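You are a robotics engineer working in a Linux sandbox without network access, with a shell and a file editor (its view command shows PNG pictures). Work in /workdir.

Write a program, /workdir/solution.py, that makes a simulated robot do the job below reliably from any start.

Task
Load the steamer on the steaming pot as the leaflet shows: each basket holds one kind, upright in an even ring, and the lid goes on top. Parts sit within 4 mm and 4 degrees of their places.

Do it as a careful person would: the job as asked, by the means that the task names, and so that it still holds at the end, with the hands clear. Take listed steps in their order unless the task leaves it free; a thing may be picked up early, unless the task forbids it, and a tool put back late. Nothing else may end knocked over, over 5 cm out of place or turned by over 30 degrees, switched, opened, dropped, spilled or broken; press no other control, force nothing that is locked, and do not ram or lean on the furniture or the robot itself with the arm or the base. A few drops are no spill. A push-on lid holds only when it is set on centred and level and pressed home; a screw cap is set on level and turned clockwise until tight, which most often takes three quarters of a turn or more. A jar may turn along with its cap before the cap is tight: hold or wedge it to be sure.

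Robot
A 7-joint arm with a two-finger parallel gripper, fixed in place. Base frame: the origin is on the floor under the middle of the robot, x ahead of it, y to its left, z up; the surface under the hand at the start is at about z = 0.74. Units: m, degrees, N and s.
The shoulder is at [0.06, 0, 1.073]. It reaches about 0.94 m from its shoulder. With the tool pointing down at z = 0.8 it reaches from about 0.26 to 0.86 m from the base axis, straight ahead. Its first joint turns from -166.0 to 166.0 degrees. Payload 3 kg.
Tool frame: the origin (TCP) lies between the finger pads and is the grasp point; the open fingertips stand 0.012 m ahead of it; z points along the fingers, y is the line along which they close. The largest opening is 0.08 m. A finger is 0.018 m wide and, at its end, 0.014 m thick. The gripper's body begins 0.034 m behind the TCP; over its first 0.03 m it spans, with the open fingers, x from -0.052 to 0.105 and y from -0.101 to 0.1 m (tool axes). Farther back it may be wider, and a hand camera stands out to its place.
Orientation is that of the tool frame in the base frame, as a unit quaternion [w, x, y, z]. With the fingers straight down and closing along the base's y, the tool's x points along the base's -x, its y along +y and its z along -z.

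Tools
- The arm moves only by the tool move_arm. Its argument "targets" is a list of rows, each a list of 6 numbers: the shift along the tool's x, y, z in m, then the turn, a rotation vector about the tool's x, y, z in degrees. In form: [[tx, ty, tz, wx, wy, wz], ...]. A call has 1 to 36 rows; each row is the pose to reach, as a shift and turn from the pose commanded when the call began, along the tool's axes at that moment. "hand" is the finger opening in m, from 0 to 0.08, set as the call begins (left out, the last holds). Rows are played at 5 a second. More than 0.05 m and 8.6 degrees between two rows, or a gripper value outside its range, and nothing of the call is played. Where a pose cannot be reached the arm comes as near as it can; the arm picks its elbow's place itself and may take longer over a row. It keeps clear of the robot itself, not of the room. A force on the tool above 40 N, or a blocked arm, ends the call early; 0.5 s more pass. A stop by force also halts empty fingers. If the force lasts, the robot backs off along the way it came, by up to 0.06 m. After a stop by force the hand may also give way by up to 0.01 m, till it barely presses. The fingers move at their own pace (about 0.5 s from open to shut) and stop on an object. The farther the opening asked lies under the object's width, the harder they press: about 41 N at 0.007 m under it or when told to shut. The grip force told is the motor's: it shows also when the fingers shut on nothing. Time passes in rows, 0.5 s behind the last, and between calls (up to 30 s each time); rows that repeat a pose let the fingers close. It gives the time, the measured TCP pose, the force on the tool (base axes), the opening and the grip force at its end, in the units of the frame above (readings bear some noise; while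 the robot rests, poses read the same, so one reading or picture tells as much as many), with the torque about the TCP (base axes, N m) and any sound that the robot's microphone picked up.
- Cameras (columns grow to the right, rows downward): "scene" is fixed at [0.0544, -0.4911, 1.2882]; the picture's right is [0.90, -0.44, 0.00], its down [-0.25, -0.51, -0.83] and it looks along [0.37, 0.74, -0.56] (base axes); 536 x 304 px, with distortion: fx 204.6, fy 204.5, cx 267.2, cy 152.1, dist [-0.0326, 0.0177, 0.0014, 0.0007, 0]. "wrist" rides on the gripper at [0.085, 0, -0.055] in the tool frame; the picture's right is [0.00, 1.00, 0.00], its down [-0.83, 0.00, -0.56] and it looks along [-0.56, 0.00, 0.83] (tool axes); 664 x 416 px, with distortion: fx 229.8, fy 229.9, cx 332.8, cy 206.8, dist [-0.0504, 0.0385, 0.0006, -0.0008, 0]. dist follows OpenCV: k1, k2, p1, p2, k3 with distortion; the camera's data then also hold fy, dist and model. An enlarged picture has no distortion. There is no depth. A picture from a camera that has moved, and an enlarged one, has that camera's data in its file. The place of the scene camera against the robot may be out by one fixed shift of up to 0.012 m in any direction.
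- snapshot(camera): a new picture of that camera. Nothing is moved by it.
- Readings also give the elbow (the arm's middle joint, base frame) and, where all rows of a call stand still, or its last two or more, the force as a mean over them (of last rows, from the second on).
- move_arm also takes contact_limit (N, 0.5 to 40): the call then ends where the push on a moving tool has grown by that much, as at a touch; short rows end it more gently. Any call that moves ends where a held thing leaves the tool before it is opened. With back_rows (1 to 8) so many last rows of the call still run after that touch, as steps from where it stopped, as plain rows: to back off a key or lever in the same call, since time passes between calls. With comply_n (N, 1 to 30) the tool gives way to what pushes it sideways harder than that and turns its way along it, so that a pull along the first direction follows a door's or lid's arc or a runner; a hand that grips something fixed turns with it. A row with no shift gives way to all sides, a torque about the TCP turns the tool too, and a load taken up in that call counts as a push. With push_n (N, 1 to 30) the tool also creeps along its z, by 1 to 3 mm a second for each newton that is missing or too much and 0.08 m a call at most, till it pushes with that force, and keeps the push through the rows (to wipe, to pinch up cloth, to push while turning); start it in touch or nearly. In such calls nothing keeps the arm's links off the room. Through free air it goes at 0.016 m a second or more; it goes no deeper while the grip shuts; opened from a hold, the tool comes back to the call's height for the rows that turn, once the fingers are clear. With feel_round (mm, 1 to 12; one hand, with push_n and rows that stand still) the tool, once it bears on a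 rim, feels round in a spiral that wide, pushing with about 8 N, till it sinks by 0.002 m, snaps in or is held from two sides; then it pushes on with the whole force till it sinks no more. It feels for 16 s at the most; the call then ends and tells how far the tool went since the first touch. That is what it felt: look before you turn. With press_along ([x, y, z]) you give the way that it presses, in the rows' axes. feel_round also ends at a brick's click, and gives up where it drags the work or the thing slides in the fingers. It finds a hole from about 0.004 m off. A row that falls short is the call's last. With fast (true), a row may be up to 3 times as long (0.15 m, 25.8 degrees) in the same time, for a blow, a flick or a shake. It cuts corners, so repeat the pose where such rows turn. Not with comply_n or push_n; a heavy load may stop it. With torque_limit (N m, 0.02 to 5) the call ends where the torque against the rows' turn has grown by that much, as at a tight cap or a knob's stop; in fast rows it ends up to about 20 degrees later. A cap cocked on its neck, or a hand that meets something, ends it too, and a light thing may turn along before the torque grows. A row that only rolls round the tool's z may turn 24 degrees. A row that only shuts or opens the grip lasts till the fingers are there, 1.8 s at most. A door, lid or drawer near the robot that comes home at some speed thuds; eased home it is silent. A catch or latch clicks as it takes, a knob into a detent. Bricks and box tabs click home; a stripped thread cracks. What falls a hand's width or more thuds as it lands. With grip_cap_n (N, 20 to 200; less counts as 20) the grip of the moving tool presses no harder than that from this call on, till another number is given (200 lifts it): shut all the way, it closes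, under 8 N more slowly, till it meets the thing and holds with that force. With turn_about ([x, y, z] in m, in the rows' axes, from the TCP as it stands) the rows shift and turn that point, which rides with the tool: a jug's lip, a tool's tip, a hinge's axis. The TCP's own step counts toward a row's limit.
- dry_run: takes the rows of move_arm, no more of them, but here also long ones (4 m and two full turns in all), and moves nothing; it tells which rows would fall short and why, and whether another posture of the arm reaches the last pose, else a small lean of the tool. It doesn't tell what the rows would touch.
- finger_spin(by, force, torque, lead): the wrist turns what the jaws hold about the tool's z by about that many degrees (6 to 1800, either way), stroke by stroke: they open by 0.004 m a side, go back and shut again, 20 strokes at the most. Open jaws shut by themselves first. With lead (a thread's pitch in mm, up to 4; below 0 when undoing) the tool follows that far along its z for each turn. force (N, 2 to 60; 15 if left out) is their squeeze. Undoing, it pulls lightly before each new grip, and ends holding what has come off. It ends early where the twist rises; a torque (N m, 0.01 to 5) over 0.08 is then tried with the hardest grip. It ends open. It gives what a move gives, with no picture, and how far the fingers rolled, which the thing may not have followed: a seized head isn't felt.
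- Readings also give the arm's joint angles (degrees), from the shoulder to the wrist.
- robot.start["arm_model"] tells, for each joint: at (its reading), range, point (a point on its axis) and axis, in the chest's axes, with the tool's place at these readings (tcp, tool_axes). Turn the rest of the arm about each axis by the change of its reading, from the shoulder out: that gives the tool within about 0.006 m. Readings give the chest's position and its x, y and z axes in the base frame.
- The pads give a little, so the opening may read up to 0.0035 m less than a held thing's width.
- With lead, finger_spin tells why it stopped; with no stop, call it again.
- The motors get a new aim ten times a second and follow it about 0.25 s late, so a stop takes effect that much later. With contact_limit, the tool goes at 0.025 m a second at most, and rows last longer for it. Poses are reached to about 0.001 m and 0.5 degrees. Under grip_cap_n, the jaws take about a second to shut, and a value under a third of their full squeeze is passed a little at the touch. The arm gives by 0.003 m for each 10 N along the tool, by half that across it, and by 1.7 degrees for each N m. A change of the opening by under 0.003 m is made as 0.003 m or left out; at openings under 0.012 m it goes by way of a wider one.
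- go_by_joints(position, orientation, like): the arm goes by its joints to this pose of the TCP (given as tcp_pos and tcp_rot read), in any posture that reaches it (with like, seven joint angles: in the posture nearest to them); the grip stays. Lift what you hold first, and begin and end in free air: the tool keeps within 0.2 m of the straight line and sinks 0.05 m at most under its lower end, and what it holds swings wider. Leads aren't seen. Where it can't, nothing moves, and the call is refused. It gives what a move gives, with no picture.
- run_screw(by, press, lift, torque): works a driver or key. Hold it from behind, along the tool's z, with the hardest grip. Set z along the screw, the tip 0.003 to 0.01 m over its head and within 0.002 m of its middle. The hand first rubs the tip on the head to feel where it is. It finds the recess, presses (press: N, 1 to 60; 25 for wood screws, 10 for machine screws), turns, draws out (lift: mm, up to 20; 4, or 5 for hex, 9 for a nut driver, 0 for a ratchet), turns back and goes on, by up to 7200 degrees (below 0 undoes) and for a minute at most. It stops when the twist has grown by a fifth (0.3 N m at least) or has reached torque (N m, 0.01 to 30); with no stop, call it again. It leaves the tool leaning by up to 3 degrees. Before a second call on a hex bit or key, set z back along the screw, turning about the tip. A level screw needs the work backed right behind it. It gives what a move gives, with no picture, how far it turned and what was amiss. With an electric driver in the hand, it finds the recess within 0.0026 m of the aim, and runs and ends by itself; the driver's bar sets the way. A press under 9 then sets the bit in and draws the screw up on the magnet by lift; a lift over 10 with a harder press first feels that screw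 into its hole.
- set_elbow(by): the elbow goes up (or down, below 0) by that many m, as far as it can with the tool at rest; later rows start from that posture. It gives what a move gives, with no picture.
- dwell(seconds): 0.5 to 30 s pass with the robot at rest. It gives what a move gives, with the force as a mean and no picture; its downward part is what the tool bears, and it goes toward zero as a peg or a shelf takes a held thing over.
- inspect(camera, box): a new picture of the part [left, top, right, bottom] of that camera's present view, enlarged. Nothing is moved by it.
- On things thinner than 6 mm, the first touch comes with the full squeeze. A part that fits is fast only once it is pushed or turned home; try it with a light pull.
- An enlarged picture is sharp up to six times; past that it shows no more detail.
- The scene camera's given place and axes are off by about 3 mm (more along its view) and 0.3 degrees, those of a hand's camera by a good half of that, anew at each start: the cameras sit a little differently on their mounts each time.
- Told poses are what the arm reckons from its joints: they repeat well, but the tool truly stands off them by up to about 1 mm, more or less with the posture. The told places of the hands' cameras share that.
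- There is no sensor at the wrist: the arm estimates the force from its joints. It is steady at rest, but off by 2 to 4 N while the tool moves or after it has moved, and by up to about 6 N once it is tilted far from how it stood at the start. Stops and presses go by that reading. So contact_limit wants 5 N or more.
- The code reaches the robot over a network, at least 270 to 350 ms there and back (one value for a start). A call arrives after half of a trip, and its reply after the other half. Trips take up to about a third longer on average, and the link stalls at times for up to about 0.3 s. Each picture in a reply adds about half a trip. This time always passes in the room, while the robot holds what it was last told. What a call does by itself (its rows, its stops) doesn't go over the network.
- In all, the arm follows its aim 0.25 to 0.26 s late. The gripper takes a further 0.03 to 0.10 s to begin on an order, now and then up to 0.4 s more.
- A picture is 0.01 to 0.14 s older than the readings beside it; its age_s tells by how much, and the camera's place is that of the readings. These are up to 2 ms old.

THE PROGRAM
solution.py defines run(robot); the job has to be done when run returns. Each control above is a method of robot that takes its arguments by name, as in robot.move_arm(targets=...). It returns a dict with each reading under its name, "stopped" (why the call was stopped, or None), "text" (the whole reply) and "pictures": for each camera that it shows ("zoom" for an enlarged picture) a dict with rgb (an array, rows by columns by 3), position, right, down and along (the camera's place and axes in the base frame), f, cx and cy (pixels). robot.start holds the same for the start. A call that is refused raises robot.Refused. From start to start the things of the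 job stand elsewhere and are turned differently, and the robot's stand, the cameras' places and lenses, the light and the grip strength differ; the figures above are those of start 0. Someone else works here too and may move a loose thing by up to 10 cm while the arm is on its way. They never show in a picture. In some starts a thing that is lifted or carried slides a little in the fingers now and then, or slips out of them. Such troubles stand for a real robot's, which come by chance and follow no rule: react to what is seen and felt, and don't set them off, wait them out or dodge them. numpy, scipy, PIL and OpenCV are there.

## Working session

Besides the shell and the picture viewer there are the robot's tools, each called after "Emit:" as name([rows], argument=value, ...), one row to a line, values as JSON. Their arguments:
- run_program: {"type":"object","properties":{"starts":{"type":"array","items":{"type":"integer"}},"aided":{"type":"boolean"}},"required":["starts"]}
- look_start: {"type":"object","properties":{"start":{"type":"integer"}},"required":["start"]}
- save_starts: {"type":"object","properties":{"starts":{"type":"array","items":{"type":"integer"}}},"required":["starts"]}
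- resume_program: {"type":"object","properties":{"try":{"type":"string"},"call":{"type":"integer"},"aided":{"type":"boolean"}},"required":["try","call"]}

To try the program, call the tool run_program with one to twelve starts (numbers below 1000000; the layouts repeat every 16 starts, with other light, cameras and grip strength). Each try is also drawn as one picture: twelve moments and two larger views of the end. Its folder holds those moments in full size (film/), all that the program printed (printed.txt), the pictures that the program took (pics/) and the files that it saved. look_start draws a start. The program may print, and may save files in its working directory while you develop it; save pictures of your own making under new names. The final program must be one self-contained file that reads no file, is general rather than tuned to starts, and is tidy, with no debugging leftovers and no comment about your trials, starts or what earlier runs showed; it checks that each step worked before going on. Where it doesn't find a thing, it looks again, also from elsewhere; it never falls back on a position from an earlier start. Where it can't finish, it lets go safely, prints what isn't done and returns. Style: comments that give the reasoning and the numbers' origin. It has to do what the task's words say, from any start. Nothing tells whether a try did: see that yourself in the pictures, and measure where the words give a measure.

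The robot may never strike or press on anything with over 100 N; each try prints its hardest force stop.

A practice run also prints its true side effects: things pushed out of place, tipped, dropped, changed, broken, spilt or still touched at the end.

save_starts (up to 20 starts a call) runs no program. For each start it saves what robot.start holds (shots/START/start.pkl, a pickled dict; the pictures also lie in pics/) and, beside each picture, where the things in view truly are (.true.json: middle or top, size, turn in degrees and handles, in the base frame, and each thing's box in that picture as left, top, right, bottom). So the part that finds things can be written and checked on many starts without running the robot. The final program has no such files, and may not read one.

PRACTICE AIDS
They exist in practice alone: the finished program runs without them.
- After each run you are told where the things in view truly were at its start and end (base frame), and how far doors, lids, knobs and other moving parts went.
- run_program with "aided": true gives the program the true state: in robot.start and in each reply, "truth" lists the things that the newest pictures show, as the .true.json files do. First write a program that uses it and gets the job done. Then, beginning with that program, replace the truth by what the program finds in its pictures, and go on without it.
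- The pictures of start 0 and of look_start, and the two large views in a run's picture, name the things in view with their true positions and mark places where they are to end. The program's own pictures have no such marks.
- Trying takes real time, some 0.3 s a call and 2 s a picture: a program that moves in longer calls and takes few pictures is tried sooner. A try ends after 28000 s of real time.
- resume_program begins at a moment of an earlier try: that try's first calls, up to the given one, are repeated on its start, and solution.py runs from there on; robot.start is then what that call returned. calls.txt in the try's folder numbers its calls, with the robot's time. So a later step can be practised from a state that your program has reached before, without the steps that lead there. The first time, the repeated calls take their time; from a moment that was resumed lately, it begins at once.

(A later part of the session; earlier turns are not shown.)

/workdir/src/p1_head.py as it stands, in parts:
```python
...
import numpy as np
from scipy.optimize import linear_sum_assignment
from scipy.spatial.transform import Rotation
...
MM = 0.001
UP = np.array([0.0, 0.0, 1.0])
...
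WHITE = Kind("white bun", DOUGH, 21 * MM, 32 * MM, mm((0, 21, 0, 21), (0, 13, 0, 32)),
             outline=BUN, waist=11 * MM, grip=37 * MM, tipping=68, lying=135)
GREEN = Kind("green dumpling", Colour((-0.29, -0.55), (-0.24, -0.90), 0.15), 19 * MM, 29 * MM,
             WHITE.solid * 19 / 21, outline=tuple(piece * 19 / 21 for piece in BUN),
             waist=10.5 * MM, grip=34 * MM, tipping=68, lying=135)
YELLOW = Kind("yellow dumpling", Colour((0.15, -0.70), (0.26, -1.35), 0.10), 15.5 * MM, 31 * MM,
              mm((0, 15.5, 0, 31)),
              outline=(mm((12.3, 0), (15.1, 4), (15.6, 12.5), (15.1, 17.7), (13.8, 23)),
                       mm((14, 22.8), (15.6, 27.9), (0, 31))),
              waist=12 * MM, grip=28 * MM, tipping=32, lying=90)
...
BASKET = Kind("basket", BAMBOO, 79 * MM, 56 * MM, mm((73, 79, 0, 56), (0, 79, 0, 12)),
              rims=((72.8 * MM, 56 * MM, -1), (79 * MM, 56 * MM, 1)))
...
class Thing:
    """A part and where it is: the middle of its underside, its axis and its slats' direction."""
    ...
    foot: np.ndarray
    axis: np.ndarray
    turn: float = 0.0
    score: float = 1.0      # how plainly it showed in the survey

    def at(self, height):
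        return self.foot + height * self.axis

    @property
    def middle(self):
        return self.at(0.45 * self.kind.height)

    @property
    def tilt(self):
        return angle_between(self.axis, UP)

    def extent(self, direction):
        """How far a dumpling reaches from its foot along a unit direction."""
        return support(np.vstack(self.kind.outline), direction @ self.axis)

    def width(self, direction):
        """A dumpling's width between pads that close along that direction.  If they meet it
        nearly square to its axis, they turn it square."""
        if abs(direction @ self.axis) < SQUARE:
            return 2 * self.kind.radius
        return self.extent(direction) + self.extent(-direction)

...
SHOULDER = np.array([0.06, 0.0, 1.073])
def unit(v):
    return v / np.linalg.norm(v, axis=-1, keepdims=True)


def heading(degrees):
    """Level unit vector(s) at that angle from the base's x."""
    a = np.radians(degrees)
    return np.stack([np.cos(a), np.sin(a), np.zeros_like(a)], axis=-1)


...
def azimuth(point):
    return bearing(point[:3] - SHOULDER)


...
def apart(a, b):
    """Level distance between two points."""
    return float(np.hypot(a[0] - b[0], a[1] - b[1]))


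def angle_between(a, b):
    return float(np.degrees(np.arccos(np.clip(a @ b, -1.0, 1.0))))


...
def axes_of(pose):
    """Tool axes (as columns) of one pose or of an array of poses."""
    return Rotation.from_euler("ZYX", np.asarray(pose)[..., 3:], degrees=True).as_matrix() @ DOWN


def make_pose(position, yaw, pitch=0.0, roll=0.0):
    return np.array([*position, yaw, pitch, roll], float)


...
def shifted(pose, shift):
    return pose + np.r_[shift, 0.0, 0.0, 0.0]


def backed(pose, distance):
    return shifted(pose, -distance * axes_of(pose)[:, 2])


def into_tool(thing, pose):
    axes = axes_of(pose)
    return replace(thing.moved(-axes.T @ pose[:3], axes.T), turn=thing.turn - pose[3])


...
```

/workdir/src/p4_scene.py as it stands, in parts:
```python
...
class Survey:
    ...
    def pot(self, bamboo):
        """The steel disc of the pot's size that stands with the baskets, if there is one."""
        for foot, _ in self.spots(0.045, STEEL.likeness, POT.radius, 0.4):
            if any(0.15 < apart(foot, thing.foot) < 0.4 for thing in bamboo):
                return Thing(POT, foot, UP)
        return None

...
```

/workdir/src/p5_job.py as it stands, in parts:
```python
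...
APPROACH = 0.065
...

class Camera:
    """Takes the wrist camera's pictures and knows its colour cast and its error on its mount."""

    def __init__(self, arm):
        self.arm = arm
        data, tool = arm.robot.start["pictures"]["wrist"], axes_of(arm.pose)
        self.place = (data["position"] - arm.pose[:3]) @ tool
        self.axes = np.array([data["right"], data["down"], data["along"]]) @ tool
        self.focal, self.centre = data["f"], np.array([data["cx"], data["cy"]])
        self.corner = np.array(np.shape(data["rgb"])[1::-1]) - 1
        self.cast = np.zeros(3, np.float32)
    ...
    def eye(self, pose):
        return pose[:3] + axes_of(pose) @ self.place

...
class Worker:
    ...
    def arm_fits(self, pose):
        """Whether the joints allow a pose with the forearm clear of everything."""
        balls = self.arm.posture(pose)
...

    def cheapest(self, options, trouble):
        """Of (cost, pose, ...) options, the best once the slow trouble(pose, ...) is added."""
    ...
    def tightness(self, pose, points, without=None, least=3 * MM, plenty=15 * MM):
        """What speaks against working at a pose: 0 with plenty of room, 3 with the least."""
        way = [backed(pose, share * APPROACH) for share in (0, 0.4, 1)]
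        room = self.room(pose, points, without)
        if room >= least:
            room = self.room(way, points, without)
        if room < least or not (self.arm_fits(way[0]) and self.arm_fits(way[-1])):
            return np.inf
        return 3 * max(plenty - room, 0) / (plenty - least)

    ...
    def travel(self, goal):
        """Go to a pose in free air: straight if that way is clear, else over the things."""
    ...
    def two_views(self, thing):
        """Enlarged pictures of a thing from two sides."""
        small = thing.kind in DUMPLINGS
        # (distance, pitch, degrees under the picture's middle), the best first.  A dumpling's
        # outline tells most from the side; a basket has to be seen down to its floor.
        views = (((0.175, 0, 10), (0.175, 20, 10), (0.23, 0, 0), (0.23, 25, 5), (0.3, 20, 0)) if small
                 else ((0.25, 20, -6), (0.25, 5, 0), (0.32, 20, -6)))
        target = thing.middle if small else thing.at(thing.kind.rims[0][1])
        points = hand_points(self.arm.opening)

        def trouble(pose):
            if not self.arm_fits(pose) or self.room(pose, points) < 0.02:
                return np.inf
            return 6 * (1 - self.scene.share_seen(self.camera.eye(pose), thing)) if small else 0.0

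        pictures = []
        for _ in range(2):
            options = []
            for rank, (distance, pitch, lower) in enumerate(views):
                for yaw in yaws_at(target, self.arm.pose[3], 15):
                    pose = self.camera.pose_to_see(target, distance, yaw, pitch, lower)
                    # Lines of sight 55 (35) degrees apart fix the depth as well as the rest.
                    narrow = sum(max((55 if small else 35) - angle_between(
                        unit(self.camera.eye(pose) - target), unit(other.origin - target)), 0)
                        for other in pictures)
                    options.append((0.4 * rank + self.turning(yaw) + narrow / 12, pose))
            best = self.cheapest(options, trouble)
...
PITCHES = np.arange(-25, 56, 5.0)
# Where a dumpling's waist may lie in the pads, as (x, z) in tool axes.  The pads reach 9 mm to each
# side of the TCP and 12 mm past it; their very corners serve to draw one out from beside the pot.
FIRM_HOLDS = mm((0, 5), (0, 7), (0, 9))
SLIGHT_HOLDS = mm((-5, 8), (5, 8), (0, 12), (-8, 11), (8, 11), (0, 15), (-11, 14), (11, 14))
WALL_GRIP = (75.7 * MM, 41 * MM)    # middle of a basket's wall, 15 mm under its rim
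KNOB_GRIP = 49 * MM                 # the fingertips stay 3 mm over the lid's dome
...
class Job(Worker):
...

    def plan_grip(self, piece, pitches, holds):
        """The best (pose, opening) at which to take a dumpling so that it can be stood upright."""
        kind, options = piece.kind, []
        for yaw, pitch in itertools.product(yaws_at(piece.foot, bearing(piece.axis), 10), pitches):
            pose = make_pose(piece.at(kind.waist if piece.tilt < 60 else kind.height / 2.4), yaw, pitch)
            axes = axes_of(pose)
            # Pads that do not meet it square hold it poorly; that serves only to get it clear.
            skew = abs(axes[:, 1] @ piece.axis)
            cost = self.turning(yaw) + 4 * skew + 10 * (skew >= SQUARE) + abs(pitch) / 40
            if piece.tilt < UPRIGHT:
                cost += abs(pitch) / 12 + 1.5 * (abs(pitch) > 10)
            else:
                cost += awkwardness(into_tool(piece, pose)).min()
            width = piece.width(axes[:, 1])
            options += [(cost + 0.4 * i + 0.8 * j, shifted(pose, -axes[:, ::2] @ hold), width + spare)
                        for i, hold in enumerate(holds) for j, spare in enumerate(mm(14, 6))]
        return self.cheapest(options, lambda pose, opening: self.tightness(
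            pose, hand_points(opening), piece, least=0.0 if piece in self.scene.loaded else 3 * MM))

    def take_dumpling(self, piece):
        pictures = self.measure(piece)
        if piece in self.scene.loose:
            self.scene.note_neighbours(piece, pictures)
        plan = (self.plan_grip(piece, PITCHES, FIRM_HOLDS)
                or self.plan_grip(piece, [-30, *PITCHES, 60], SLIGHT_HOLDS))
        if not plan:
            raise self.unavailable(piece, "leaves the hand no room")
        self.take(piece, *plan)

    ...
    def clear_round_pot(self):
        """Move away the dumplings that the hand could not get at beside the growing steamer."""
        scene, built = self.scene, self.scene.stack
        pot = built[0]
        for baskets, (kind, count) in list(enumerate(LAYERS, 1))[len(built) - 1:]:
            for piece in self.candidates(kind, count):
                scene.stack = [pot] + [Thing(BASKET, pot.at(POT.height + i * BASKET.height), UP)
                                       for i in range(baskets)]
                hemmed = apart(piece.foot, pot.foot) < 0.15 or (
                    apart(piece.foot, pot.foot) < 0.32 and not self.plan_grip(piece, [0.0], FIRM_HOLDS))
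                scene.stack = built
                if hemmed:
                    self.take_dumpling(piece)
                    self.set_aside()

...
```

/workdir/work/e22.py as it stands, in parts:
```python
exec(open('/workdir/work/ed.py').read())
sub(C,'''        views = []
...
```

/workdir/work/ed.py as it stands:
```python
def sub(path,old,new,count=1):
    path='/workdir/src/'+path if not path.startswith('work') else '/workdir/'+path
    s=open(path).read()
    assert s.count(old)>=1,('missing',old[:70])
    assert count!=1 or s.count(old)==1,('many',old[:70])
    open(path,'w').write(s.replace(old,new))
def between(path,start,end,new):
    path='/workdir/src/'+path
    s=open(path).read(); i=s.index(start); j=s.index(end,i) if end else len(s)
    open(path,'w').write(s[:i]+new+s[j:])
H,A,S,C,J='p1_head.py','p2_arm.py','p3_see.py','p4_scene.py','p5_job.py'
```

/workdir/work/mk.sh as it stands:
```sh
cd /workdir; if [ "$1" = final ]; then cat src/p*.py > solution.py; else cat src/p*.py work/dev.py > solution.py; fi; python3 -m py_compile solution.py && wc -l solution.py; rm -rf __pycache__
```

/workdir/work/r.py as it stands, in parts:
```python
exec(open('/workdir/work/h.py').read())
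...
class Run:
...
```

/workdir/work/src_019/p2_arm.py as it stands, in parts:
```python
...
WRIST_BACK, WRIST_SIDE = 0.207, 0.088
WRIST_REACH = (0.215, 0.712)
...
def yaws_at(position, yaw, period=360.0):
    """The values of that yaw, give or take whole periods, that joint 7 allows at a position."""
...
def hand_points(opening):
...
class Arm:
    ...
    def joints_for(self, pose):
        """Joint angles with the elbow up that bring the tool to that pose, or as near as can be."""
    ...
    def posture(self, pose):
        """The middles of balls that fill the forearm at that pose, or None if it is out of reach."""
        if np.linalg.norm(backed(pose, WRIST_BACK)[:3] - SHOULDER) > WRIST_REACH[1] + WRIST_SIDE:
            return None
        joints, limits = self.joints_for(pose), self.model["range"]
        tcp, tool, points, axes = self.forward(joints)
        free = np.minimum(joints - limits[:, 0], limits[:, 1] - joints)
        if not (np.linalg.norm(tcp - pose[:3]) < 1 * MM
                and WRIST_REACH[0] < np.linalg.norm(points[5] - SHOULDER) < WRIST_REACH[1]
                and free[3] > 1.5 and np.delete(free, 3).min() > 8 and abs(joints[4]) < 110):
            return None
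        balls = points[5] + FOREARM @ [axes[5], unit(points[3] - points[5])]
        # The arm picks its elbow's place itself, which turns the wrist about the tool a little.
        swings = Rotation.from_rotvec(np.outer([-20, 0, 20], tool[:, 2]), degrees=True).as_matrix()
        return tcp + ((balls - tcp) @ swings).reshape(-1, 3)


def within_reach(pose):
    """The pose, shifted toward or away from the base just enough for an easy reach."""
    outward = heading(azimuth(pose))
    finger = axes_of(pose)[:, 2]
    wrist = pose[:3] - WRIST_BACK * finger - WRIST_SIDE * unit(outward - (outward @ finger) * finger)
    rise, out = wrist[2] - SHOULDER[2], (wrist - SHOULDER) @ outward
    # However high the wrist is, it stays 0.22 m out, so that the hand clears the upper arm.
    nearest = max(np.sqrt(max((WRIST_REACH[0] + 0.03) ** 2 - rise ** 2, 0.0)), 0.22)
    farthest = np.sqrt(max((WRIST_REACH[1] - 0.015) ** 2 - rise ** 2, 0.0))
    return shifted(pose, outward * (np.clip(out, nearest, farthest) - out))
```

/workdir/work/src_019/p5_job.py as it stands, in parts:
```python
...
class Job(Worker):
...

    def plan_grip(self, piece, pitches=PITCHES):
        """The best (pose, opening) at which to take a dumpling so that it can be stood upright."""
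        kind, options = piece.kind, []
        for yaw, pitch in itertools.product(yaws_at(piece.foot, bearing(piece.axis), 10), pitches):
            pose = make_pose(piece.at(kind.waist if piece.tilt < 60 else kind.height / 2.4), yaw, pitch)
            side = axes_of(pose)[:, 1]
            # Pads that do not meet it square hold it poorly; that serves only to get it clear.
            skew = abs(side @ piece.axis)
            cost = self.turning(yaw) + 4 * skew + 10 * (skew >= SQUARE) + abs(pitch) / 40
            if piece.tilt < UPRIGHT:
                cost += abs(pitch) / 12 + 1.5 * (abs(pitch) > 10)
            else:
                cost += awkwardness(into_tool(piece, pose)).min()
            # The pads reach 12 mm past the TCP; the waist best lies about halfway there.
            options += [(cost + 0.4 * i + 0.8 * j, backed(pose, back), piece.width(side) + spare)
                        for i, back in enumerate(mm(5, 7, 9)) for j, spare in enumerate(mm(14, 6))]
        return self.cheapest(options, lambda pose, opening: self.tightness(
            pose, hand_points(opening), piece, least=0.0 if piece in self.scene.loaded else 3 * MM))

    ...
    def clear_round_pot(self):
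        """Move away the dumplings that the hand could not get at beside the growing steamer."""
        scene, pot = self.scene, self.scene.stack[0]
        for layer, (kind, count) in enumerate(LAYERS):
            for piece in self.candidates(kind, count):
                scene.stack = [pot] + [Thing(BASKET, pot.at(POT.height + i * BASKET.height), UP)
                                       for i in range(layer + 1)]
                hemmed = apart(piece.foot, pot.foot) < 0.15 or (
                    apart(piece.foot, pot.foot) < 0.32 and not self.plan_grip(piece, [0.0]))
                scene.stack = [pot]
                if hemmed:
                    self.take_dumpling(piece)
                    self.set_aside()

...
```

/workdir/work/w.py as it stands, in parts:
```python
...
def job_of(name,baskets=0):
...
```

```bash
cd /workdir && python3 - <<'EOF'
exec(open('/workdir/work/ed.py').read())
sub(H,"from scipy.optimize import linear_sum_assignment","from scipy.optimize import differential_evolution, linear_sum_assignment")
sub(A,'''def within_reach(pose):''','''def stretch(pose):
    """How far the wrist's middle has to be from the shoulder."""
    finger, back = axes_of(pose)[:, 2], backed(pose, WRIST_BACK)[:3] - SHOULDER
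    return np.linalg.norm(back - WRIST_SIDE * unit(back - (back @ finger) * finger))


def within_reach(pose):''')
sub(A,"if np.linalg.norm(backed(pose, WRIST_BACK)[:3] - SHOULDER) > WRIST_REACH[1] + WRIST_SIDE:","if stretch(pose) > WRIST_REACH[1]:")
between(J,'''# Where a dumpling's waist may lie''','''WALL_GRIP = ''','')
sub(J,"def plan_grip(self, piece, pitches, holds):","def plan_grip(self, piece, pitches=PITCHES):")
sub(J,"self.plan_grip(piece, [0.0], FIRM_HOLDS)","self.plan_grip(piece, [0.0])")
sub(J,'''            axes = axes_of(pose)
            # Pads that''','''            side = axes_of(pose)[:, 1]
            # Pads that''')
sub(J,"skew = abs(axes[:, 1] @ piece.axis)","skew = abs(side @ piece.axis)")
sub(J,'''            width = piece.width(axes[:, 1])
            options += [(cost + 0.4 * i + 0.8 * j, shifted(pose, -axes[:, ::2] @ hold), width + spare)
                        for i, hold in enumerate(holds) for j, spare in enumerate(mm(14, 6))]
''','''            # The pads reach 12 mm past the TCP; the waist best lies about halfway there.
            options += [(cost + 0.4 * i + 0.8 * j, backed(pose, back), piece.width(side) + spare)
                        for i, back in enumerate(mm(5, 7, 9)) for j, spare in enumerate(mm(14, 6))]
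''')
sub(J,"pose = make_pose(piece.at(kind.waist if piece.tilt < 60 else kind.height / 2.4), yaw, pitch)","pose = make_pose(piece.grip_point, yaw, pitch)")
sub(J,"        kind, options = piece.kind, []\n","        options = []\n")
sub(H,'''    @property
    def tilt(self):''','''    @property
    def grip_point(self):
        """A dumpling's waist; one that lies on its side is gripped nearer its middle."""
        return self.at(self.kind.waist if self.tilt < 60 else self.kind.height / 2.4)

    @property
    def tilt(self):''')
sub(J,'''        plan = (self.plan_grip(piece, PITCHES, FIRM_HOLDS)
                or self.plan_grip(piece, [-30, *PITCHES, 60], SLIGHT_HOLDS))
''','''        plan = self.plan_grip(piece) or self.plan_tight_grip(piece)
''')
sub(J,'''    def take_dumpling(self, piece):''','''    def plan_tight_grip(self, piece):
        """A (pose, opening) that draws out a dumpling which is hemmed in or barely in reach.  The
        hand may lean any way, take it with the corners of the pads (9 mm to the side, 12 mm ahead),
        and open so wide that one finger sweeps it in from beside the middle."""
        def grip(choice):
            pose, hold = make_pose(piece.grip_point, *choice[:3]), choice[3:] * MM
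            axes = axes_of(pose)
            opening = round(piece.width(axes[:, 1]) + 2 * abs(hold[1]) + 6 * MM, 3)
            return shifted(pose, -axes @ hold), opening

        def drawback(choice):
            """In mm of room: 6 are enough, and a poorer hold is worth a fraction of one."""
            pose, opening = grip(choice)
            room = min(self.room(way_in(pose), hand_points(opening), piece), 6 * MM,
                       WRIST_REACH[1] + 3 * MM - stretch(pose), 0.083 - opening)
            if room < 0 or not self.arm_fits(pose):
                room = min(room, 0) - 10 * MM
            return (np.linalg.norm((choice[3:] - [0, 0, 6]) * [0.2, 0.04, 0.2])
                    + 4 * abs(axes_of(pose)[:, 1] @ piece.axis) - room / MM)

        options = []
        for yaw in yaws_at(piece.foot, azimuth(piece.foot) + 50, 70):
            bounds = [(yaw - 35, yaw + 35), (-35, 60), (-20, 20), (-11, 11), (-20, 20), (3, 15)]
            best = differential_evolution(drawback, bounds, maxiter=50, popsize=8, seed=0, polish=False)
            options.append((best.fun, *grip(best.x)))
        return self.cheapest(options, lambda pose, opening: self.tightness(
            pose, hand_points(opening), piece, least=1.5 * MM))

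    def take_dumpling(self, piece):''')
sub(J,'''        way = [backed(pose, share * APPROACH) for share in (0, 0.4, 1)]
''','''        way = way_in(pose)
''')
sub(J,'''

class Camera:''','''

def way_in(pose):
    """A working pose, and two more on the straight way to it."""
    return [backed(pose, share * APPROACH) for share in (0, 0.4, 1)]


class Camera:''')
sub(J,'''        views = (((0.175, 0, 10), (0.175, 20, 10), (0.23, 0, 0), (0.23, 25, 5), (0.3, 20, 0)) if small
                 else ((0.25, 20, -6), (0.25, 5, 0), (0.32, 20, -6)))
''','''        # The last ones, with the hand leaning away from the base, are for things at full reach.
        views = (((0.175, 0, 10), (0.175, 20, 10), (0.23, 0, 0), (0.23, 25, 5), (0.3, 20, 0),
                  (0.22, -15, 5), (0.2, 30, -20), (0.28, -20, 0)) if small
                 else ((0.25, 20, -6), (0.25, 5, 0), (0.32, 20, -6), (0.3, -10, 0), (0.28, 35, -20)))
''')
EOF
sh work/mk.sh; cat > work/t30.py <<'EOF'
exec(open('/workdir/work/w.py').read())
import sys,time
def show(j,p):
    t=time.time(); pl=j.plan_tight_grip(p)
    if not pl: print('  none %.0fs'%(time.time()-t),flush=True); return
    pose,op=pl; print('  yaw-az %.0f pitch %.0f roll %.0f'%(pose[3]-azimuth(p.foot),pose[4],pose[5]),'hold',(p.grip_point-pose[:3])@axes_of(pose)*1e3,'op',op,'room %.1f'%(1e3*j.room(way_in(pose),hand_points(op),p)),'stretch %.0f'%(1e3*stretch(pose)),j.arm.joints_for(pose).round(),'%.0fs'%(time.time()-t),flush=True)
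    return pl
def views(j,p):
    log=[]
    def fake(poses,**k): j.arm.pose=poses[-1]; log.append(len(poses))
    j.arm.follow=fake; j.arm.raise_elbow=lambda:0
    class Pic:
        def __init__(s): s.origin=j.camera.eye(j.arm.pose); s.pose=j.arm.pose
    j.camera.zoom=lambda *a:Pic()
    P=j.two_views(p); print('  views',[(round(q.pose[3]-azimuth(p.foot)),round(q.pose[4]),round(np.linalg.norm(q.origin-p.middle),3)) for q in P],'angle %.0f'%angle_between(*[unit(q.origin-p.middle) for q in P]),log)
if __name__=='__main__':
  if sys.argv[1]=='far':
    j,R=job_of('022_start10',2); sc=j.scene; pot=sc.stack[0]; j.arm.pose=make_pose(pot.foot+[-.1,-.1,.3],azimuth(pot.foot)+40); j.arm.opening=.06
    p=min(sc.loose,key=lambda t:apart(t.foot,(.785,.474))); 
    for d in ((0,0),(.002,.002),(-.002,.003),(.003,-.003)):
        p.foot[:2]=np.add((.785,.474),d); j.arm.opening=.06; views(j,p); pl=show(j,p)
        if pl: j.arm.opening=pl[1]; j.travel(backed(pl[0],APPROACH))
  else:
    for name,xy in (('022_start10',(.363,.524)),('022_start11',(.371,.385))):
        j,R=job_of(name,2); sc=j.scene; pot=sc.stack[0]; j.arm.pose=make_pose(pot.foot+[-.1,-.1,.3],azimuth(pot.foot)+40); j.arm.opening=.06
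        B=sorted([t for t in sc.loose if t.kind is BASKET],key=lambda t:apart(t.foot,pot.foot))
        sc.loose=[t for t in sc.loose if t.kind is not WHITE and t not in B[:2]]
        p=Thing(GREEN,np.r_[xy,sc.height],UP); sc.loose.append(p); print(name); show(j,p)
        for kind,a in ((YELLOW,0),(YELLOW,55),(YELLOW,90),(WHITE,270)):
            p.kind=kind; p.foot=pot.foot+(.077+kind.radius)*heading(pot.turn+a); print(kind.name,a); show(j,p)
EOF
(timeout 560 python3 work/t30.py far > /tmp/o1 2>&1 & timeout 560 python3 work/t30.py pot > /tmp/o2 2>&1; wait); cat /tmp/o1 /tmp/o2
```

```text
2106 solution.py
  views [(42, -15, np.float64(0.22)), (162, 30, np.float64(0.2))] angle 48 [1, 5]
  yaw-az -125 pitch 46 roll 3 hold [-2.64 16.3   9.82] op 0.077 room 6.5 stretch 709 [28. 80.  2. 43. 57. 43. 82.] 25s
Traceback (most recent call last):
  File "/workdir/work/t30.py", line 22, in <module>
    if pl: j.arm.opening=pl[1]; j.travel(backed(pl[0],APPROACH))
                                ~~~~~~~~^^^^^^^^^^^^^^^^^^^^^^^^
  File "/workdir/src/p5_job.py", line 165, in travel
    raise Setback("there is no clear way for the hand")
Setback: there is no clear way for the hand
022_start10
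  yaw-az -45 pitch -28 roll -3 hold [ -5.41 -16.7   13.23] op 0.077 room 6.2 stretch 494 [ 64.  39.  -2. 114. -67.  23. 111.] 30s
yellow dumpling 0
  none 25s
yellow dumpling 55
  none 21s
yellow dumpling 90
  none 16s
white bun 270
  none 25s
022_start11
  yaw-az 145 pitch 50 roll 11 hold [-6.94 16.34 14.87] op 0.077 room 5.8 stretch 386 [  64.   30.   -2.  133. -105.   44.  -29.] 26s
yellow dumpling 0
  none 26s
yellow dumpling 55
  none 26s
yellow dumpling 90
  none 24s
white bun 270
  none 20s
```

```bash
cd /workdir && wc -l src/*.py && cat src/p1_head.py src/p2_arm.py
```

```text
   351 src/p1_head.py
   194 src/p2_arm.py
   381 src/p3_see.py
   364 src/p4_scene.py
   756 src/p5_job.py
  2046 total
"""Load the bamboo steamer on the steaming pot as its leaflet shows.

The leaflet's steps: a basket on the pot, 4 white buns, a basket, 4 green dumplings, a basket,
5 yellow dumplings, the lid.

All parts are solids of revolution, so one method measures them all: edges in the wrist camera's
pictures are planes that touch the part, and the part's pose is fitted to these planes.  Each part
is measured before it is gripped, again in the hand just above its place, and again once it is
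let go; what does not sit right is taken up and set again.

Lengths are in m and angles in degrees.  A tool pose is [x, y, z, yaw, pitch, roll]: all angles
zero is fingers down with the camera on the -x side, and a positive pitch raises the camera.
"""
import contextlib
import copy
import itertools
from dataclasses import dataclass, replace
from functools import lru_cache, partial

import cv2
import numpy as np
from scipy.optimize import differential_evolution, linear_sum_assignment
from scipy.spatial.transform import Rotation
from scipy.stats import qmc

MM = 0.001
UP = np.array([0.0, 0.0, 1.0])


class Setback(Exception):
    """A step did not work out; the job looks again and goes on from what it then sees."""


class Unavailable(Setback):
    """A part is not where it was, or the empty hand cannot get at it; another one may do."""


# ---------------------------------------------------------------------------------------------
# The parts
# ---------------------------------------------------------------------------------------------

@dataclass(frozen=True)
class Colour:
    """A material's (log red/green, log blue/green), which runs along a line as the light varies."""
    start: tuple
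    end: tuple
    spread: float
    darkest: float = 0.0    # least log brightness; it tells neutral things from black ones

    def likeness(self, seen):
        """From 0 to 1, for samples of (log brightness, log red/green, log blue/green)."""
        line = np.subtract(self.end, self.start)
        off = seen[..., 1:] - self.start
        off = off - np.clip(off @ line / (line @ line), 0, 1)[..., None] * line
        like = 1 / (1 + ((off ** 2).sum(axis=-1) / self.spread ** 2) ** 2)
        return np.nan_to_num(like * np.clip((seen[..., 0] - self.darkest) / 0.3, 0, 1))


# Colours as the wrist camera shows them once its cast is taken out against the blue table top.
TABLE_HUE = (-0.19, 0.18)
TABLE = Colour((-0.15, 0.14), (-0.28, 0.27), 0.06)
SLATE = Colour((-0.02, 0.04), (-0.07, 0.09), 0.05)
STEEL = Colour((-0.02, 0.05), (0.05, 0.0), 0.08, darkest=4.0)
DOUGH = Colour((-0.02, 0.02), (0.08, -0.12), 0.08, darkest=3.3)
BAMBOO = Colour((0.14, -0.26), (0.36, -0.60), 0.10)
FILLING = Colour((0.14, -0.52), (0.32, -0.33), 0.10)


@dataclass(frozen=True, eq=False)
class Kind:
    """Shape and colour of a part, which is a solid of revolution about its axis."""
    name: str
    colour: Colour
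    radius: float
    height: float
    solid: np.ndarray       # rings (inner and outer radius, bottom, top) that the hand must avoid
    outline: tuple = ()     # a dumpling's convex pieces, as (radius, height) nodes
    rims: tuple = ()        # circles (radius, height, +1 for an outer edge or -1 for an inner one)
    waist: float = 0.0      # height of a dumpling's widest part
    grip: float = 0.0       # opening that holds a dumpling with about 2 N; other parts get it all
    tipping: float = 0.0    # tilt from which a dumpling still rights itself, by its outline
    lying: float = 0.0      # tilt at which it comes to rest otherwise


def mm(*rows):
    return np.array(rows, float) * MM


# Sizes are measured on enlarged pictures of the parts.  Soft food keeps a dent from 7 N on; the
# grips press with a third of that, which is still several times a dumpling's weight.
BUN = (mm((15.6, 0), (19.4, 3.2), (21, 8.3), (20.1, 15.4), (17.2, 20.5), (11.6, 25.7), (5.7, 28.6)),
       mm((5.6, 29), (4, 32)))
WHITE = Kind("white bun", DOUGH, 21 * MM, 32 * MM, mm((0, 21, 0, 21), (0, 13, 0, 32)),
             outline=BUN, waist=11 * MM, grip=37 * MM, tipping=68, lying=135)
GREEN = Kind("green dumpling", Colour((-0.29, -0.55), (-0.24, -0.90), 0.15), 19 * MM, 29 * MM,
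             WHITE.solid * 19 / 21, outline=tuple(piece * 19 / 21 for piece in BUN),
             waist=10.5 * MM, grip=34 * MM, tipping=68, lying=135)
YELLOW = Kind("yellow dumpling", Colour((0.15, -0.70), (0.26, -1.35), 0.10), 15.5 * MM, 31 * MM,
              mm((0, 15.5, 0, 31)),
              outline=(mm((12.3, 0), (15.1, 4), (15.6, 12.5), (15.1, 17.7), (13.8, 23)),
                       mm((14, 22.8), (15.6, 27.9), (0, 31))),
              waist=12 * MM, grip=28 * MM, tipping=32, lying=90)
POT = Kind("pot", STEEL, 82 * MM, 60 * MM, mm((0, 76, 0, 60), (0, 82, 54, 60)),
           rims=((81.6 * MM, 59.5 * MM, 1),))
BASKET = Kind("basket", BAMBOO, 79 * MM, 56 * MM, mm((73, 79, 0, 56), (0, 79, 0, 12)),
              rims=((72.8 * MM, 56 * MM, -1), (79 * MM, 56 * MM, 1)))
LID = Kind("lid", BAMBOO, 81 * MM, 58 * MM, mm((0, 81, 0, 26), (0, 55, 0, 34), (0, 14, 0, 58)),
           rims=((80 * MM, 22 * MM, 1),))
DUMPLINGS = (WHITE, GREEN, YELLOW)

FOOT_DEPTH = 8 * MM         # the foot ring of a basket or the lid sinks this far into its seat
BASKET_FLOOR = 12 * MM      # top of the slats over the basket's foot
BASKET_INNER = 73 * MM
SLAT_PITCH = 14 * MM
HANDLE_HEIGHT = 42 * MM
HANDLE_HALF_LENGTH = 22 * MM
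SLATE_THICKNESS = 10 * MM
TABLE_HEIGHT = 0.74         # as told; the pot's rim gives the exact figure
SQUARE = 0.25               # sine of the 15 degrees within which pads meet a dumpling square
UPRIGHT = 12.0              # a dumpling on level ground either stands or leans far more than this

# From the leaflet's drawings, scaled by the basket's width: the slats run along the pot's handle
# bars, and piece i of n stands 41 mm from the middle, (i + 1/2) / n of a turn from the slats.
LAYERS = ((WHITE, 4), (GREEN, 4), (YELLOW, 5))
RING_RADIUS = 41 * MM


@dataclass(eq=False)
class Thing:
    """A part and where it is: the middle of its underside, its axis and its slats' direction."""
    kind: Kind
    foot: np.ndarray
    axis: np.ndarray
    turn: float = 0.0
    score: float = 1.0      # how plainly it showed in the survey

    def at(self, height):
        return self.foot + height * self.axis

    @property
    def middle(self):
        return self.at(0.45 * self.kind.height)

    @property
    def grip_point(self):
        """A dumpling's waist; one that lies on its side is gripped nearer its middle."""
        return self.at(self.kind.waist if self.tilt < 60 else self.kind.height / 2.4)

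    @property
    def tilt(self):
        return angle_between(self.axis, UP)

    def extent(self, direction):
        """How far a dumpling reaches from its foot along a unit direction."""
        return support(np.vstack(self.kind.outline), direction @ self.axis)

    def width(self, direction):
        """A dumpling's width between pads that close along that direction.  If they meet it
        nearly square to its axis, they turn it square."""
        if abs(direction @ self.axis) < SQUARE:
            return 2 * self.kind.radius
        return self.extent(direction) + self.extent(-direction)

    @property
    def lowest(self):
        return self.foot[2] - self.extent(-UP)

    def circle(self, radius, height, count):
        """Points of a circle about the axis, and the outward direction at each."""
        first, second = across(self.axis)
        outward = heading(np.arange(count) * 360 / count)[:, :2] @ [first, second]
        return self.at(height) + radius * outward, outward

    def nudged(self, change):
        """The same part, shifted by three numbers and tipped about its middle by two more."""
        first, second = across(self.axis)
        axis = unit(self.axis + change[3] * first + change[4] * second)
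        return replace(self, axis=axis, foot=self.middle + change[:3] - 0.45 * self.kind.height * axis)

    def distance(self, points):
        """How far points lie from the part; below zero inside it."""
        height = (points - self.foot) @ self.axis
        radius = np.linalg.norm(points - self.foot - height[..., None] * self.axis, axis=-1)
        return np.min([beyond(np.maximum(radius - outer, inner - radius if inner else -1),
                              np.maximum(height - top, bottom - height))
                       for inner, outer, bottom, top in self.kind.solid], axis=0)

    def hull(self, margin=0.0):
        """Points round the part's outside."""
        return np.vstack([self.circle(outer + margin, height, 24)[0]
                          for _, outer, bottom, top in self.kind.solid
                          for height in (bottom, top + margin)])

    def convex_pieces(self):
        """Hulls that fill the part; a basket counts as 36 lengths of wall."""
        if self.kind is not BASKET:
            return [self.hull()]
        corners = np.array([self.circle(radius, height, 36)[0] for height in (0, BASKET.height)
                            for radius in (BASKET_INNER, BASKET.radius)])
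        return [corners[:, [i - 1, i]].reshape(-1, 3) for i in range(36)]

    def moved(self, shift=0.0, rotation=np.eye(3)):
        """The same part after the rigid motion p -> rotation p + shift."""
        return replace(self, foot=rotation @ self.foot + shift, axis=rotation @ self.axis)


# ---------------------------------------------------------------------------------------------
# Geometry
# ---------------------------------------------------------------------------------------------

DOWN = np.diag([-1.0, 1.0, -1.0])
SHOULDER = np.array([0.06, 0.0, 1.073])


def unit(v):
    return v / np.linalg.norm(v, axis=-1, keepdims=True)


def heading(degrees):
    """Level unit vector(s) at that angle from the base's x."""
    a = np.radians(degrees)
    return np.stack([np.cos(a), np.sin(a), np.zeros_like(a)], axis=-1)


def bearing(v):
    return np.degrees(np.arctan2(v[1], v[0]))


def azimuth(point):
    return bearing(point[:3] - SHOULDER)


def wrap(degrees, period=360.0):
    return (degrees + period / 2) % period - period / 2


def apart(a, b):
    """Level distance between two points."""
    return float(np.hypot(a[0] - b[0], a[1] - b[1]))


def angle_between(a, b):
    return float(np.degrees(np.arccos(np.clip(a @ b, -1.0, 1.0))))


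def across(axis):
    """Two unit vectors at right angles to the axis and to each other."""
    first = unit(np.cross(axis, np.eye(3)[np.argmin(np.abs(axis))]))
    return first, np.cross(axis, first)


def beyond(*excesses):
    """Distance from a box, given how far a point lies past it along each of its axes."""
    return (np.sqrt(sum(np.maximum(excess, 0) ** 2 for excess in excesses))
            + np.minimum(np.max(excesses, axis=0), 0))


def support(outline, cosine):
    """Reach of a convex solid of revolution along directions with that cosine to its axis."""
    cosine = np.asarray(cosine)[..., None]
    sine = np.sqrt(np.maximum(1.0 - cosine ** 2, 0.0))
    return (outline[:, 0] * sine + outline[:, 1] * cosine).max(axis=-1)


def axes_of(pose):
    """Tool axes (as columns) of one pose or of an array of poses."""
    return Rotation.from_euler("ZYX", np.asarray(pose)[..., 3:], degrees=True).as_matrix() @ DOWN


def make_pose(position, yaw, pitch=0.0, roll=0.0):
    return np.array([*position, yaw, pitch, roll], float)


def pose_from(position, axes, near_yaw):
    yaw, pitch, roll = Rotation.from_matrix(axes @ DOWN).as_euler("ZYX", degrees=True)
    return make_pose(position, near_yaw + wrap(yaw - near_yaw), pitch, roll)


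def shifted(pose, shift):
    return pose + np.r_[shift, 0.0, 0.0, 0.0]


def backed(pose, distance):
    return shifted(pose, -distance * axes_of(pose)[:, 2])


def into_tool(thing, pose):
    axes = axes_of(pose)
    return replace(thing.moved(-axes.T @ pose[:3], axes.T), turn=thing.turn - pose[3])


def out_of_tool(thing, pose):
    return replace(thing.moved(pose[:3], axes_of(pose)), turn=thing.turn + pose[3])


def leeway(x, y, z, axes=np.eye(3)):
    """Three spans, given in mm, as vectors along these axes."""
    return mm(x, y, z)[:, None] * axes.T


def spread_points(count, dimensions):
    """Evenly scattered points in the cube from -1 to 1, the first of them its middle."""
    points = 2 * qmc.Halton(dimensions, scramble=False).random(count) - 1
    points[0] = 0.0
    return points


def search(score, centre, spans, count=600, rounds=4):
    """The best of ever narrower scatters about a centre; score takes all trials at once."""
    centre, spans = np.array(centre, float), np.array(spans, float)
    scatter = spread_points(count, len(centre))
    for _ in range(rounds):
        trials = centre + spans * scatter
        centre = trials[np.argmax(score(trials))]
        spans = spans * min(0.5, 3 * count ** (-1 / len(centre)))
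    return centre


def least_squares(residuals, start, scale, rounds=12):
    """Gauss-Newton with Cauchy weights, so that stray edges count for little.

    residuals(x) gives the measured misfits (softened beyond scale) and the prior ones (not
    softened, in units of their spread).  Gives the best x and its cost.
    """
    def both(x):
        measured, prior = residuals(x)
        return np.r_[measured / scale, prior], len(measured)

    def cost(r, n):
        return np.log1p(r[:n] ** 2).sum() + (r[n:] ** 2).sum()

    x = np.array(start, float)
    r, n = both(x)
    for _ in range(rounds):
        weight = np.r_[1 / (1 + r[:n] ** 2), np.ones(len(r) - n)]
        slope = np.stack([(both(x + 1e-5 * e)[0] - r) / 1e-5 for e in np.eye(len(x))], axis=1)
        normal = slope.T @ (weight[:, None] * slope)
        step = -np.linalg.solve(normal + 1e-4 * np.diag(np.diag(normal)) + 1e-6 * np.eye(len(x)),
                                slope.T @ (weight * r))
        for share in (1.5, 1.0, 0.4, 0.1):
            trial = both(x + share * step)[0]
            if cost(trial, n) < cost(r, n):
                break
        gain = cost(r, n) - cost(trial, n)
        if gain > 0:
            x, r = x + share * step, trial
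        if gain < 0.01:
            break
    return x, cost(r, n)


# ---------------------------------------------------------------------------------------------
# The arm
# ---------------------------------------------------------------------------------------------

# Joint 7 lets the tool's yaw run from 111 degrees under the arm's azimuth to 217 over it; the
# elbow's swing uses up to 20 of these.
YAW_RANGE = (-92.0, 198.0)
# The wrist's middle lies 0.207 m behind the TCP and 0.088 m toward the elbow.  Its distance from
# the shoulder runs from 0.20 m (arm folded) to 0.719 m (arm stretched).
WRIST_BACK, WRIST_SIDE = 0.207, 0.088
WRIST_REACH = (0.215, 0.712)
# The forearm bulges to one side of the wrist.  Balls of 55 mm radius fill it: each lies so far
# along joint 6's axis, and so far toward the elbow.
FOREARM = mm((0, 0), (45, 0), (85, 0), (80, 55), (75, 110), (50, 165), (0, 220), (0, 280))
FOREARM_RADIUS = 55 * MM


def yaws_at(position, yaw, period=360.0):
    """The values of that yaw, give or take whole periods, that joint 7 allows at a position."""
    first = azimuth(position) + YAW_RANGE[0]
    return np.arange(first + (yaw - first) % period, azimuth(position) + YAW_RANGE[1], period)


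def block(x, y, z, spacing):
    """Points over the faces of a box with these ranges, all in mm."""
    sides = [np.linspace(low, high, int(np.ceil((high - low) / spacing)) + 1) for low, high in (x, y, z)]
    points = np.stack(np.meshgrid(*sides), axis=-1).reshape(-1, 3)
    return points[((points == points.min(axis=0)) | (points == points.max(axis=0))).any(axis=1)] * MM


def hand_pieces(opening):
    """Points over the hand in tool axes, from the task's figures and from pictures of it."""
    tip = block((-9.5, 9.5), (0, 14), (-5, 12), 7)
    root = block((-10.5, 10.5), (0, 14), (-35, -5), 7)
    root[:, 1] += np.interp(root[:, 2], mm(-21, -5), mm(12, 0))     # it bends outward
    fingers = [(piece + [0, opening / 2, 0]) * [1, side, 1] for piece in (tip, root) for side in (-1, 1)]
    neck = np.vstack([Thing(POT, np.zeros(3), UP).circle(50 * MM, z, 12)[0]
                      for z in mm(-110, -140, -170, -200, -230, -260)])
    return [*fingers, block((-21, 21), (-103, 103), (-100, -35), 14),
            block((-53, -25), (-25, 25), (-90, -35), 14),
            block((25, 112), (-20, 20), (-85, -42), 14), neck]


@lru_cache(maxsize=64)
def hand_points(opening):
    return np.vstack(hand_pieces(opening))


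def subdivide(poses, step, turn):
    """Poses along the straight legs between the given ones, without the first."""
    path = []
    for a, b in zip(poses, poses[1:]):
        change = np.abs(b - a)
        count = max(np.linalg.norm(change[:3]) / step, change[3:].sum() / turn)
        count = int(np.ceil(count - 1e-6))
        path += [a + (b - a) * (i + 1) / count for i in range(count)]
    return path


class Arm:
    """Moves the tool along poses and knows which poses the joints allow."""

    def __init__(self, robot):
        self.robot = robot
        self.model = {key: np.array(value) for key, value in robot.start["arm_model"].items()}
        self.chest = np.array(robot.start["chest position"])
        self.note(robot.start, 0.0)

    def note(self, reading, near_yaw=None):
        """Keep a reading.  Each move is reckoned from the measured pose, so errors do not add up."""
        w, x, y, z = reading["tcp_rot"]
        self.pose = pose_from(reading["tcp_pos"], Rotation.from_quat([x, y, z, w]).as_matrix(),
                              self.pose[3] if near_yaw is None else near_yaw)
        self.reading, self.opening = reading, reading["finger_gap"]

    @property
    def squeeze(self):
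        """The force on what is between the fingers.  Fingers shut on nothing press too, but a
        basket's wall keeps them 5 mm apart."""
        return self.reading["grip_force"] if self.opening > 2.5 * MM else 0.0

    def follow(self, poses, step=0.035, **options):
        """Go through the poses, by that step in each row.  Gives why a call stopped, or None."""
        path = subdivide([self.pose, *poses], step, 7.0) or [self.pose]
        alarms = 0
        while path:
            # 22 rows of 7 degrees keep each row's rotation vector short of the wrap at 180.
            rows, start = np.array(path[:22]), self.pose
            axes = axes_of(start)
            turns = Rotation.from_matrix(axes.T @ axes_of(rows)).as_rotvec(degrees=True)
            targets = np.c_[(rows[:, :3] - start[:3]) @ axes, turns]
            self.note(self.robot.move_arm(targets=targets.tolist(), **options))
            # Poses are reached to 1 mm and 0.5 degrees, and a long way adds up to 1 per cent.
            errors = np.linalg.norm((rows - self.pose) / [MM, MM, MM, 0.5, 0.5, 0.5], axis=1)
            stopped = self.reading["stopped"]
            if stopped and "left the tool" in stopped and self.opening > 2.5 * MM and alarms < 5:
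                # A soft thing that gives in the grip raises this alarm too; the caller checks.
                alarms += 1
                path = subdivide([self.pose, *path[errors.argmin():]], step, 7.0) or [self.pose]
            elif stopped or errors[-1] > 4 + 10 * np.linalg.norm(targets[-1, :3]) + len(rows) / 10:
                return stopped or "it fell short"
            else:
                path = path[len(rows):]
        return None

    def swing(self, pose):
        """Go to a pose in free air by the joints, which also brings the elbow back up."""
        x, y, z, w = Rotation.from_matrix(axes_of(pose)).as_quat()
        self.note(self.robot.go_by_joints(position=pose[:3].tolist(), orientation=[w, x, y, z],
                                          like=self.joints_for(pose).tolist()), pose[3])
        if self.reading["stopped"]:
            raise Setback(f"the arm stopped: {self.reading['stopped']}")

    def hand(self, opening):
        """Set the opening.  The jaws can pass their aim for a moment: by 7 mm at full strength,
        which dents a dumpling, but by only 3 mm under the lowest cap.  So the cap is lifted only
        to shut them on a basket or the lid."""
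        self.note(self.robot.move_arm(targets=[[0.0] * 6], hand=float(min(opening, 0.08)),
                                      grip_cap_n=20 if opening > 0 else 200))

    def settle(self):
        self.note(self.robot.dwell(seconds=0.5))

    def raise_elbow(self):
        """Turns about the base leave the elbow swung out; bring it back up before work."""
        if abs(self.reading["joint angles"][2]) > 22:
            self.note(self.robot.set_elbow(by=0.1))

    def forward(self, joints):
        """TCP, tool axes, and each joint's point and axis, at these joint angles."""
        model = self.model
        turns = Rotation.from_rotvec(model["axis"] * (joints - model["at"])[:, None],
                                     degrees=True).as_matrix()
        rotation, shift = np.eye(3), self.chest
        points, axes = [], []
        for turn, point, axis in zip(turns, model["point"], model["axis"]):
            points.append(rotation @ point + shift)
            axes.append(rotation @ axis)
            rotation = rotation @ turn
            shift = points[-1] - rotation @ point
        return (rotation @ model["tcp"] + shift, rotation @ model["tool_axes"].T,
                np.array(points), np.array(axes))

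    def joints_for(self, pose):
        """Joint angles with the elbow up that bring the tool to that pose, or as near as can be."""
        goal = axes_of(pose)
        facing = azimuth(pose[:3] - WRIST_BACK * goal[:, 2])
        joints = np.array([facing, 15.0, 0.0, 120.0, 0.0, 45.0, facing - pose[3]])
        mobility = np.array([1.0, 1.0, 0.15, 1.0, 1.0, 1.0, 1.0])     # the elbow swings last
        for _ in range(25):
            tcp, axes, points, joint_axes = self.forward(joints)
            error = np.r_[pose[:3] - tcp, 0.3 * Rotation.from_matrix(goal @ axes.T).as_rotvec()]
            if np.abs(error).max() < 0.5 * MM:
                break
            slope = np.vstack([np.cross(joint_axes, tcp - points).T, 0.3 * joint_axes.T]) * mobility
            step = mobility * (slope.T @ np.linalg.solve(slope @ slope.T + 2e-4 * np.eye(6), error))
            joints = joints + np.degrees(step) * min(1.0, 0.5 / np.abs(step).max())
        return joints

    def posture(self, pose):
        """The middles of balls that fill the forearm at that pose, or None if it is out of reach."""
        if stretch(pose) > WRIST_REACH[1]:
            return None
        joints, limits = self.joints_for(pose), self.model["range"]
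        tcp, tool, points, axes = self.forward(joints)
        free = np.minimum(joints - limits[:, 0], limits[:, 1] - joints)
        if not (np.linalg.norm(tcp - pose[:3]) < 1 * MM
                and WRIST_REACH[0] < np.linalg.norm(points[5] - SHOULDER) < WRIST_REACH[1]
                and free[3] > 1.5 and np.delete(free, 3).min() > 8 and abs(joints[4]) < 110):
            return None
        balls = points[5] + FOREARM @ [axes[5], unit(points[3] - points[5])]
        # The arm picks its elbow's place itself, which turns the wrist about the tool a little.
        swings = Rotation.from_rotvec(np.outer([-20, 0, 20], tool[:, 2]), degrees=True).as_matrix()
        return tcp + ((balls - tcp) @ swings).reshape(-1, 3)


def stretch(pose):
    """How far the wrist's middle has to be from the shoulder."""
    finger, back = axes_of(pose)[:, 2], backed(pose, WRIST_BACK)[:3] - SHOULDER
    return np.linalg.norm(back - WRIST_SIDE * unit(back - (back @ finger) * finger))


def within_reach(pose):
    """The pose, shifted toward or away from the base just enough for an easy reach."""
    outward = heading(azimuth(pose))
    finger = axes_of(pose)[:, 2]
    wrist = pose[:3] - WRIST_BACK * finger - WRIST_SIDE * unit(outward - (outward @ finger) * finger)
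    rise, out = wrist[2] - SHOULDER[2], (wrist - SHOULDER) @ outward
    # However high the wrist is, it stays 0.22 m out, so that the hand clears the upper arm.
    nearest = max(np.sqrt(max((WRIST_REACH[0] + 0.03) ** 2 - rise ** 2, 0.0)), 0.22)
    farthest = np.sqrt(max((WRIST_REACH[1] - 0.015) ** 2 - rise ** 2, 0.0))
    return shifted(pose, outward * (np.clip(out, nearest, farthest) - out))
```

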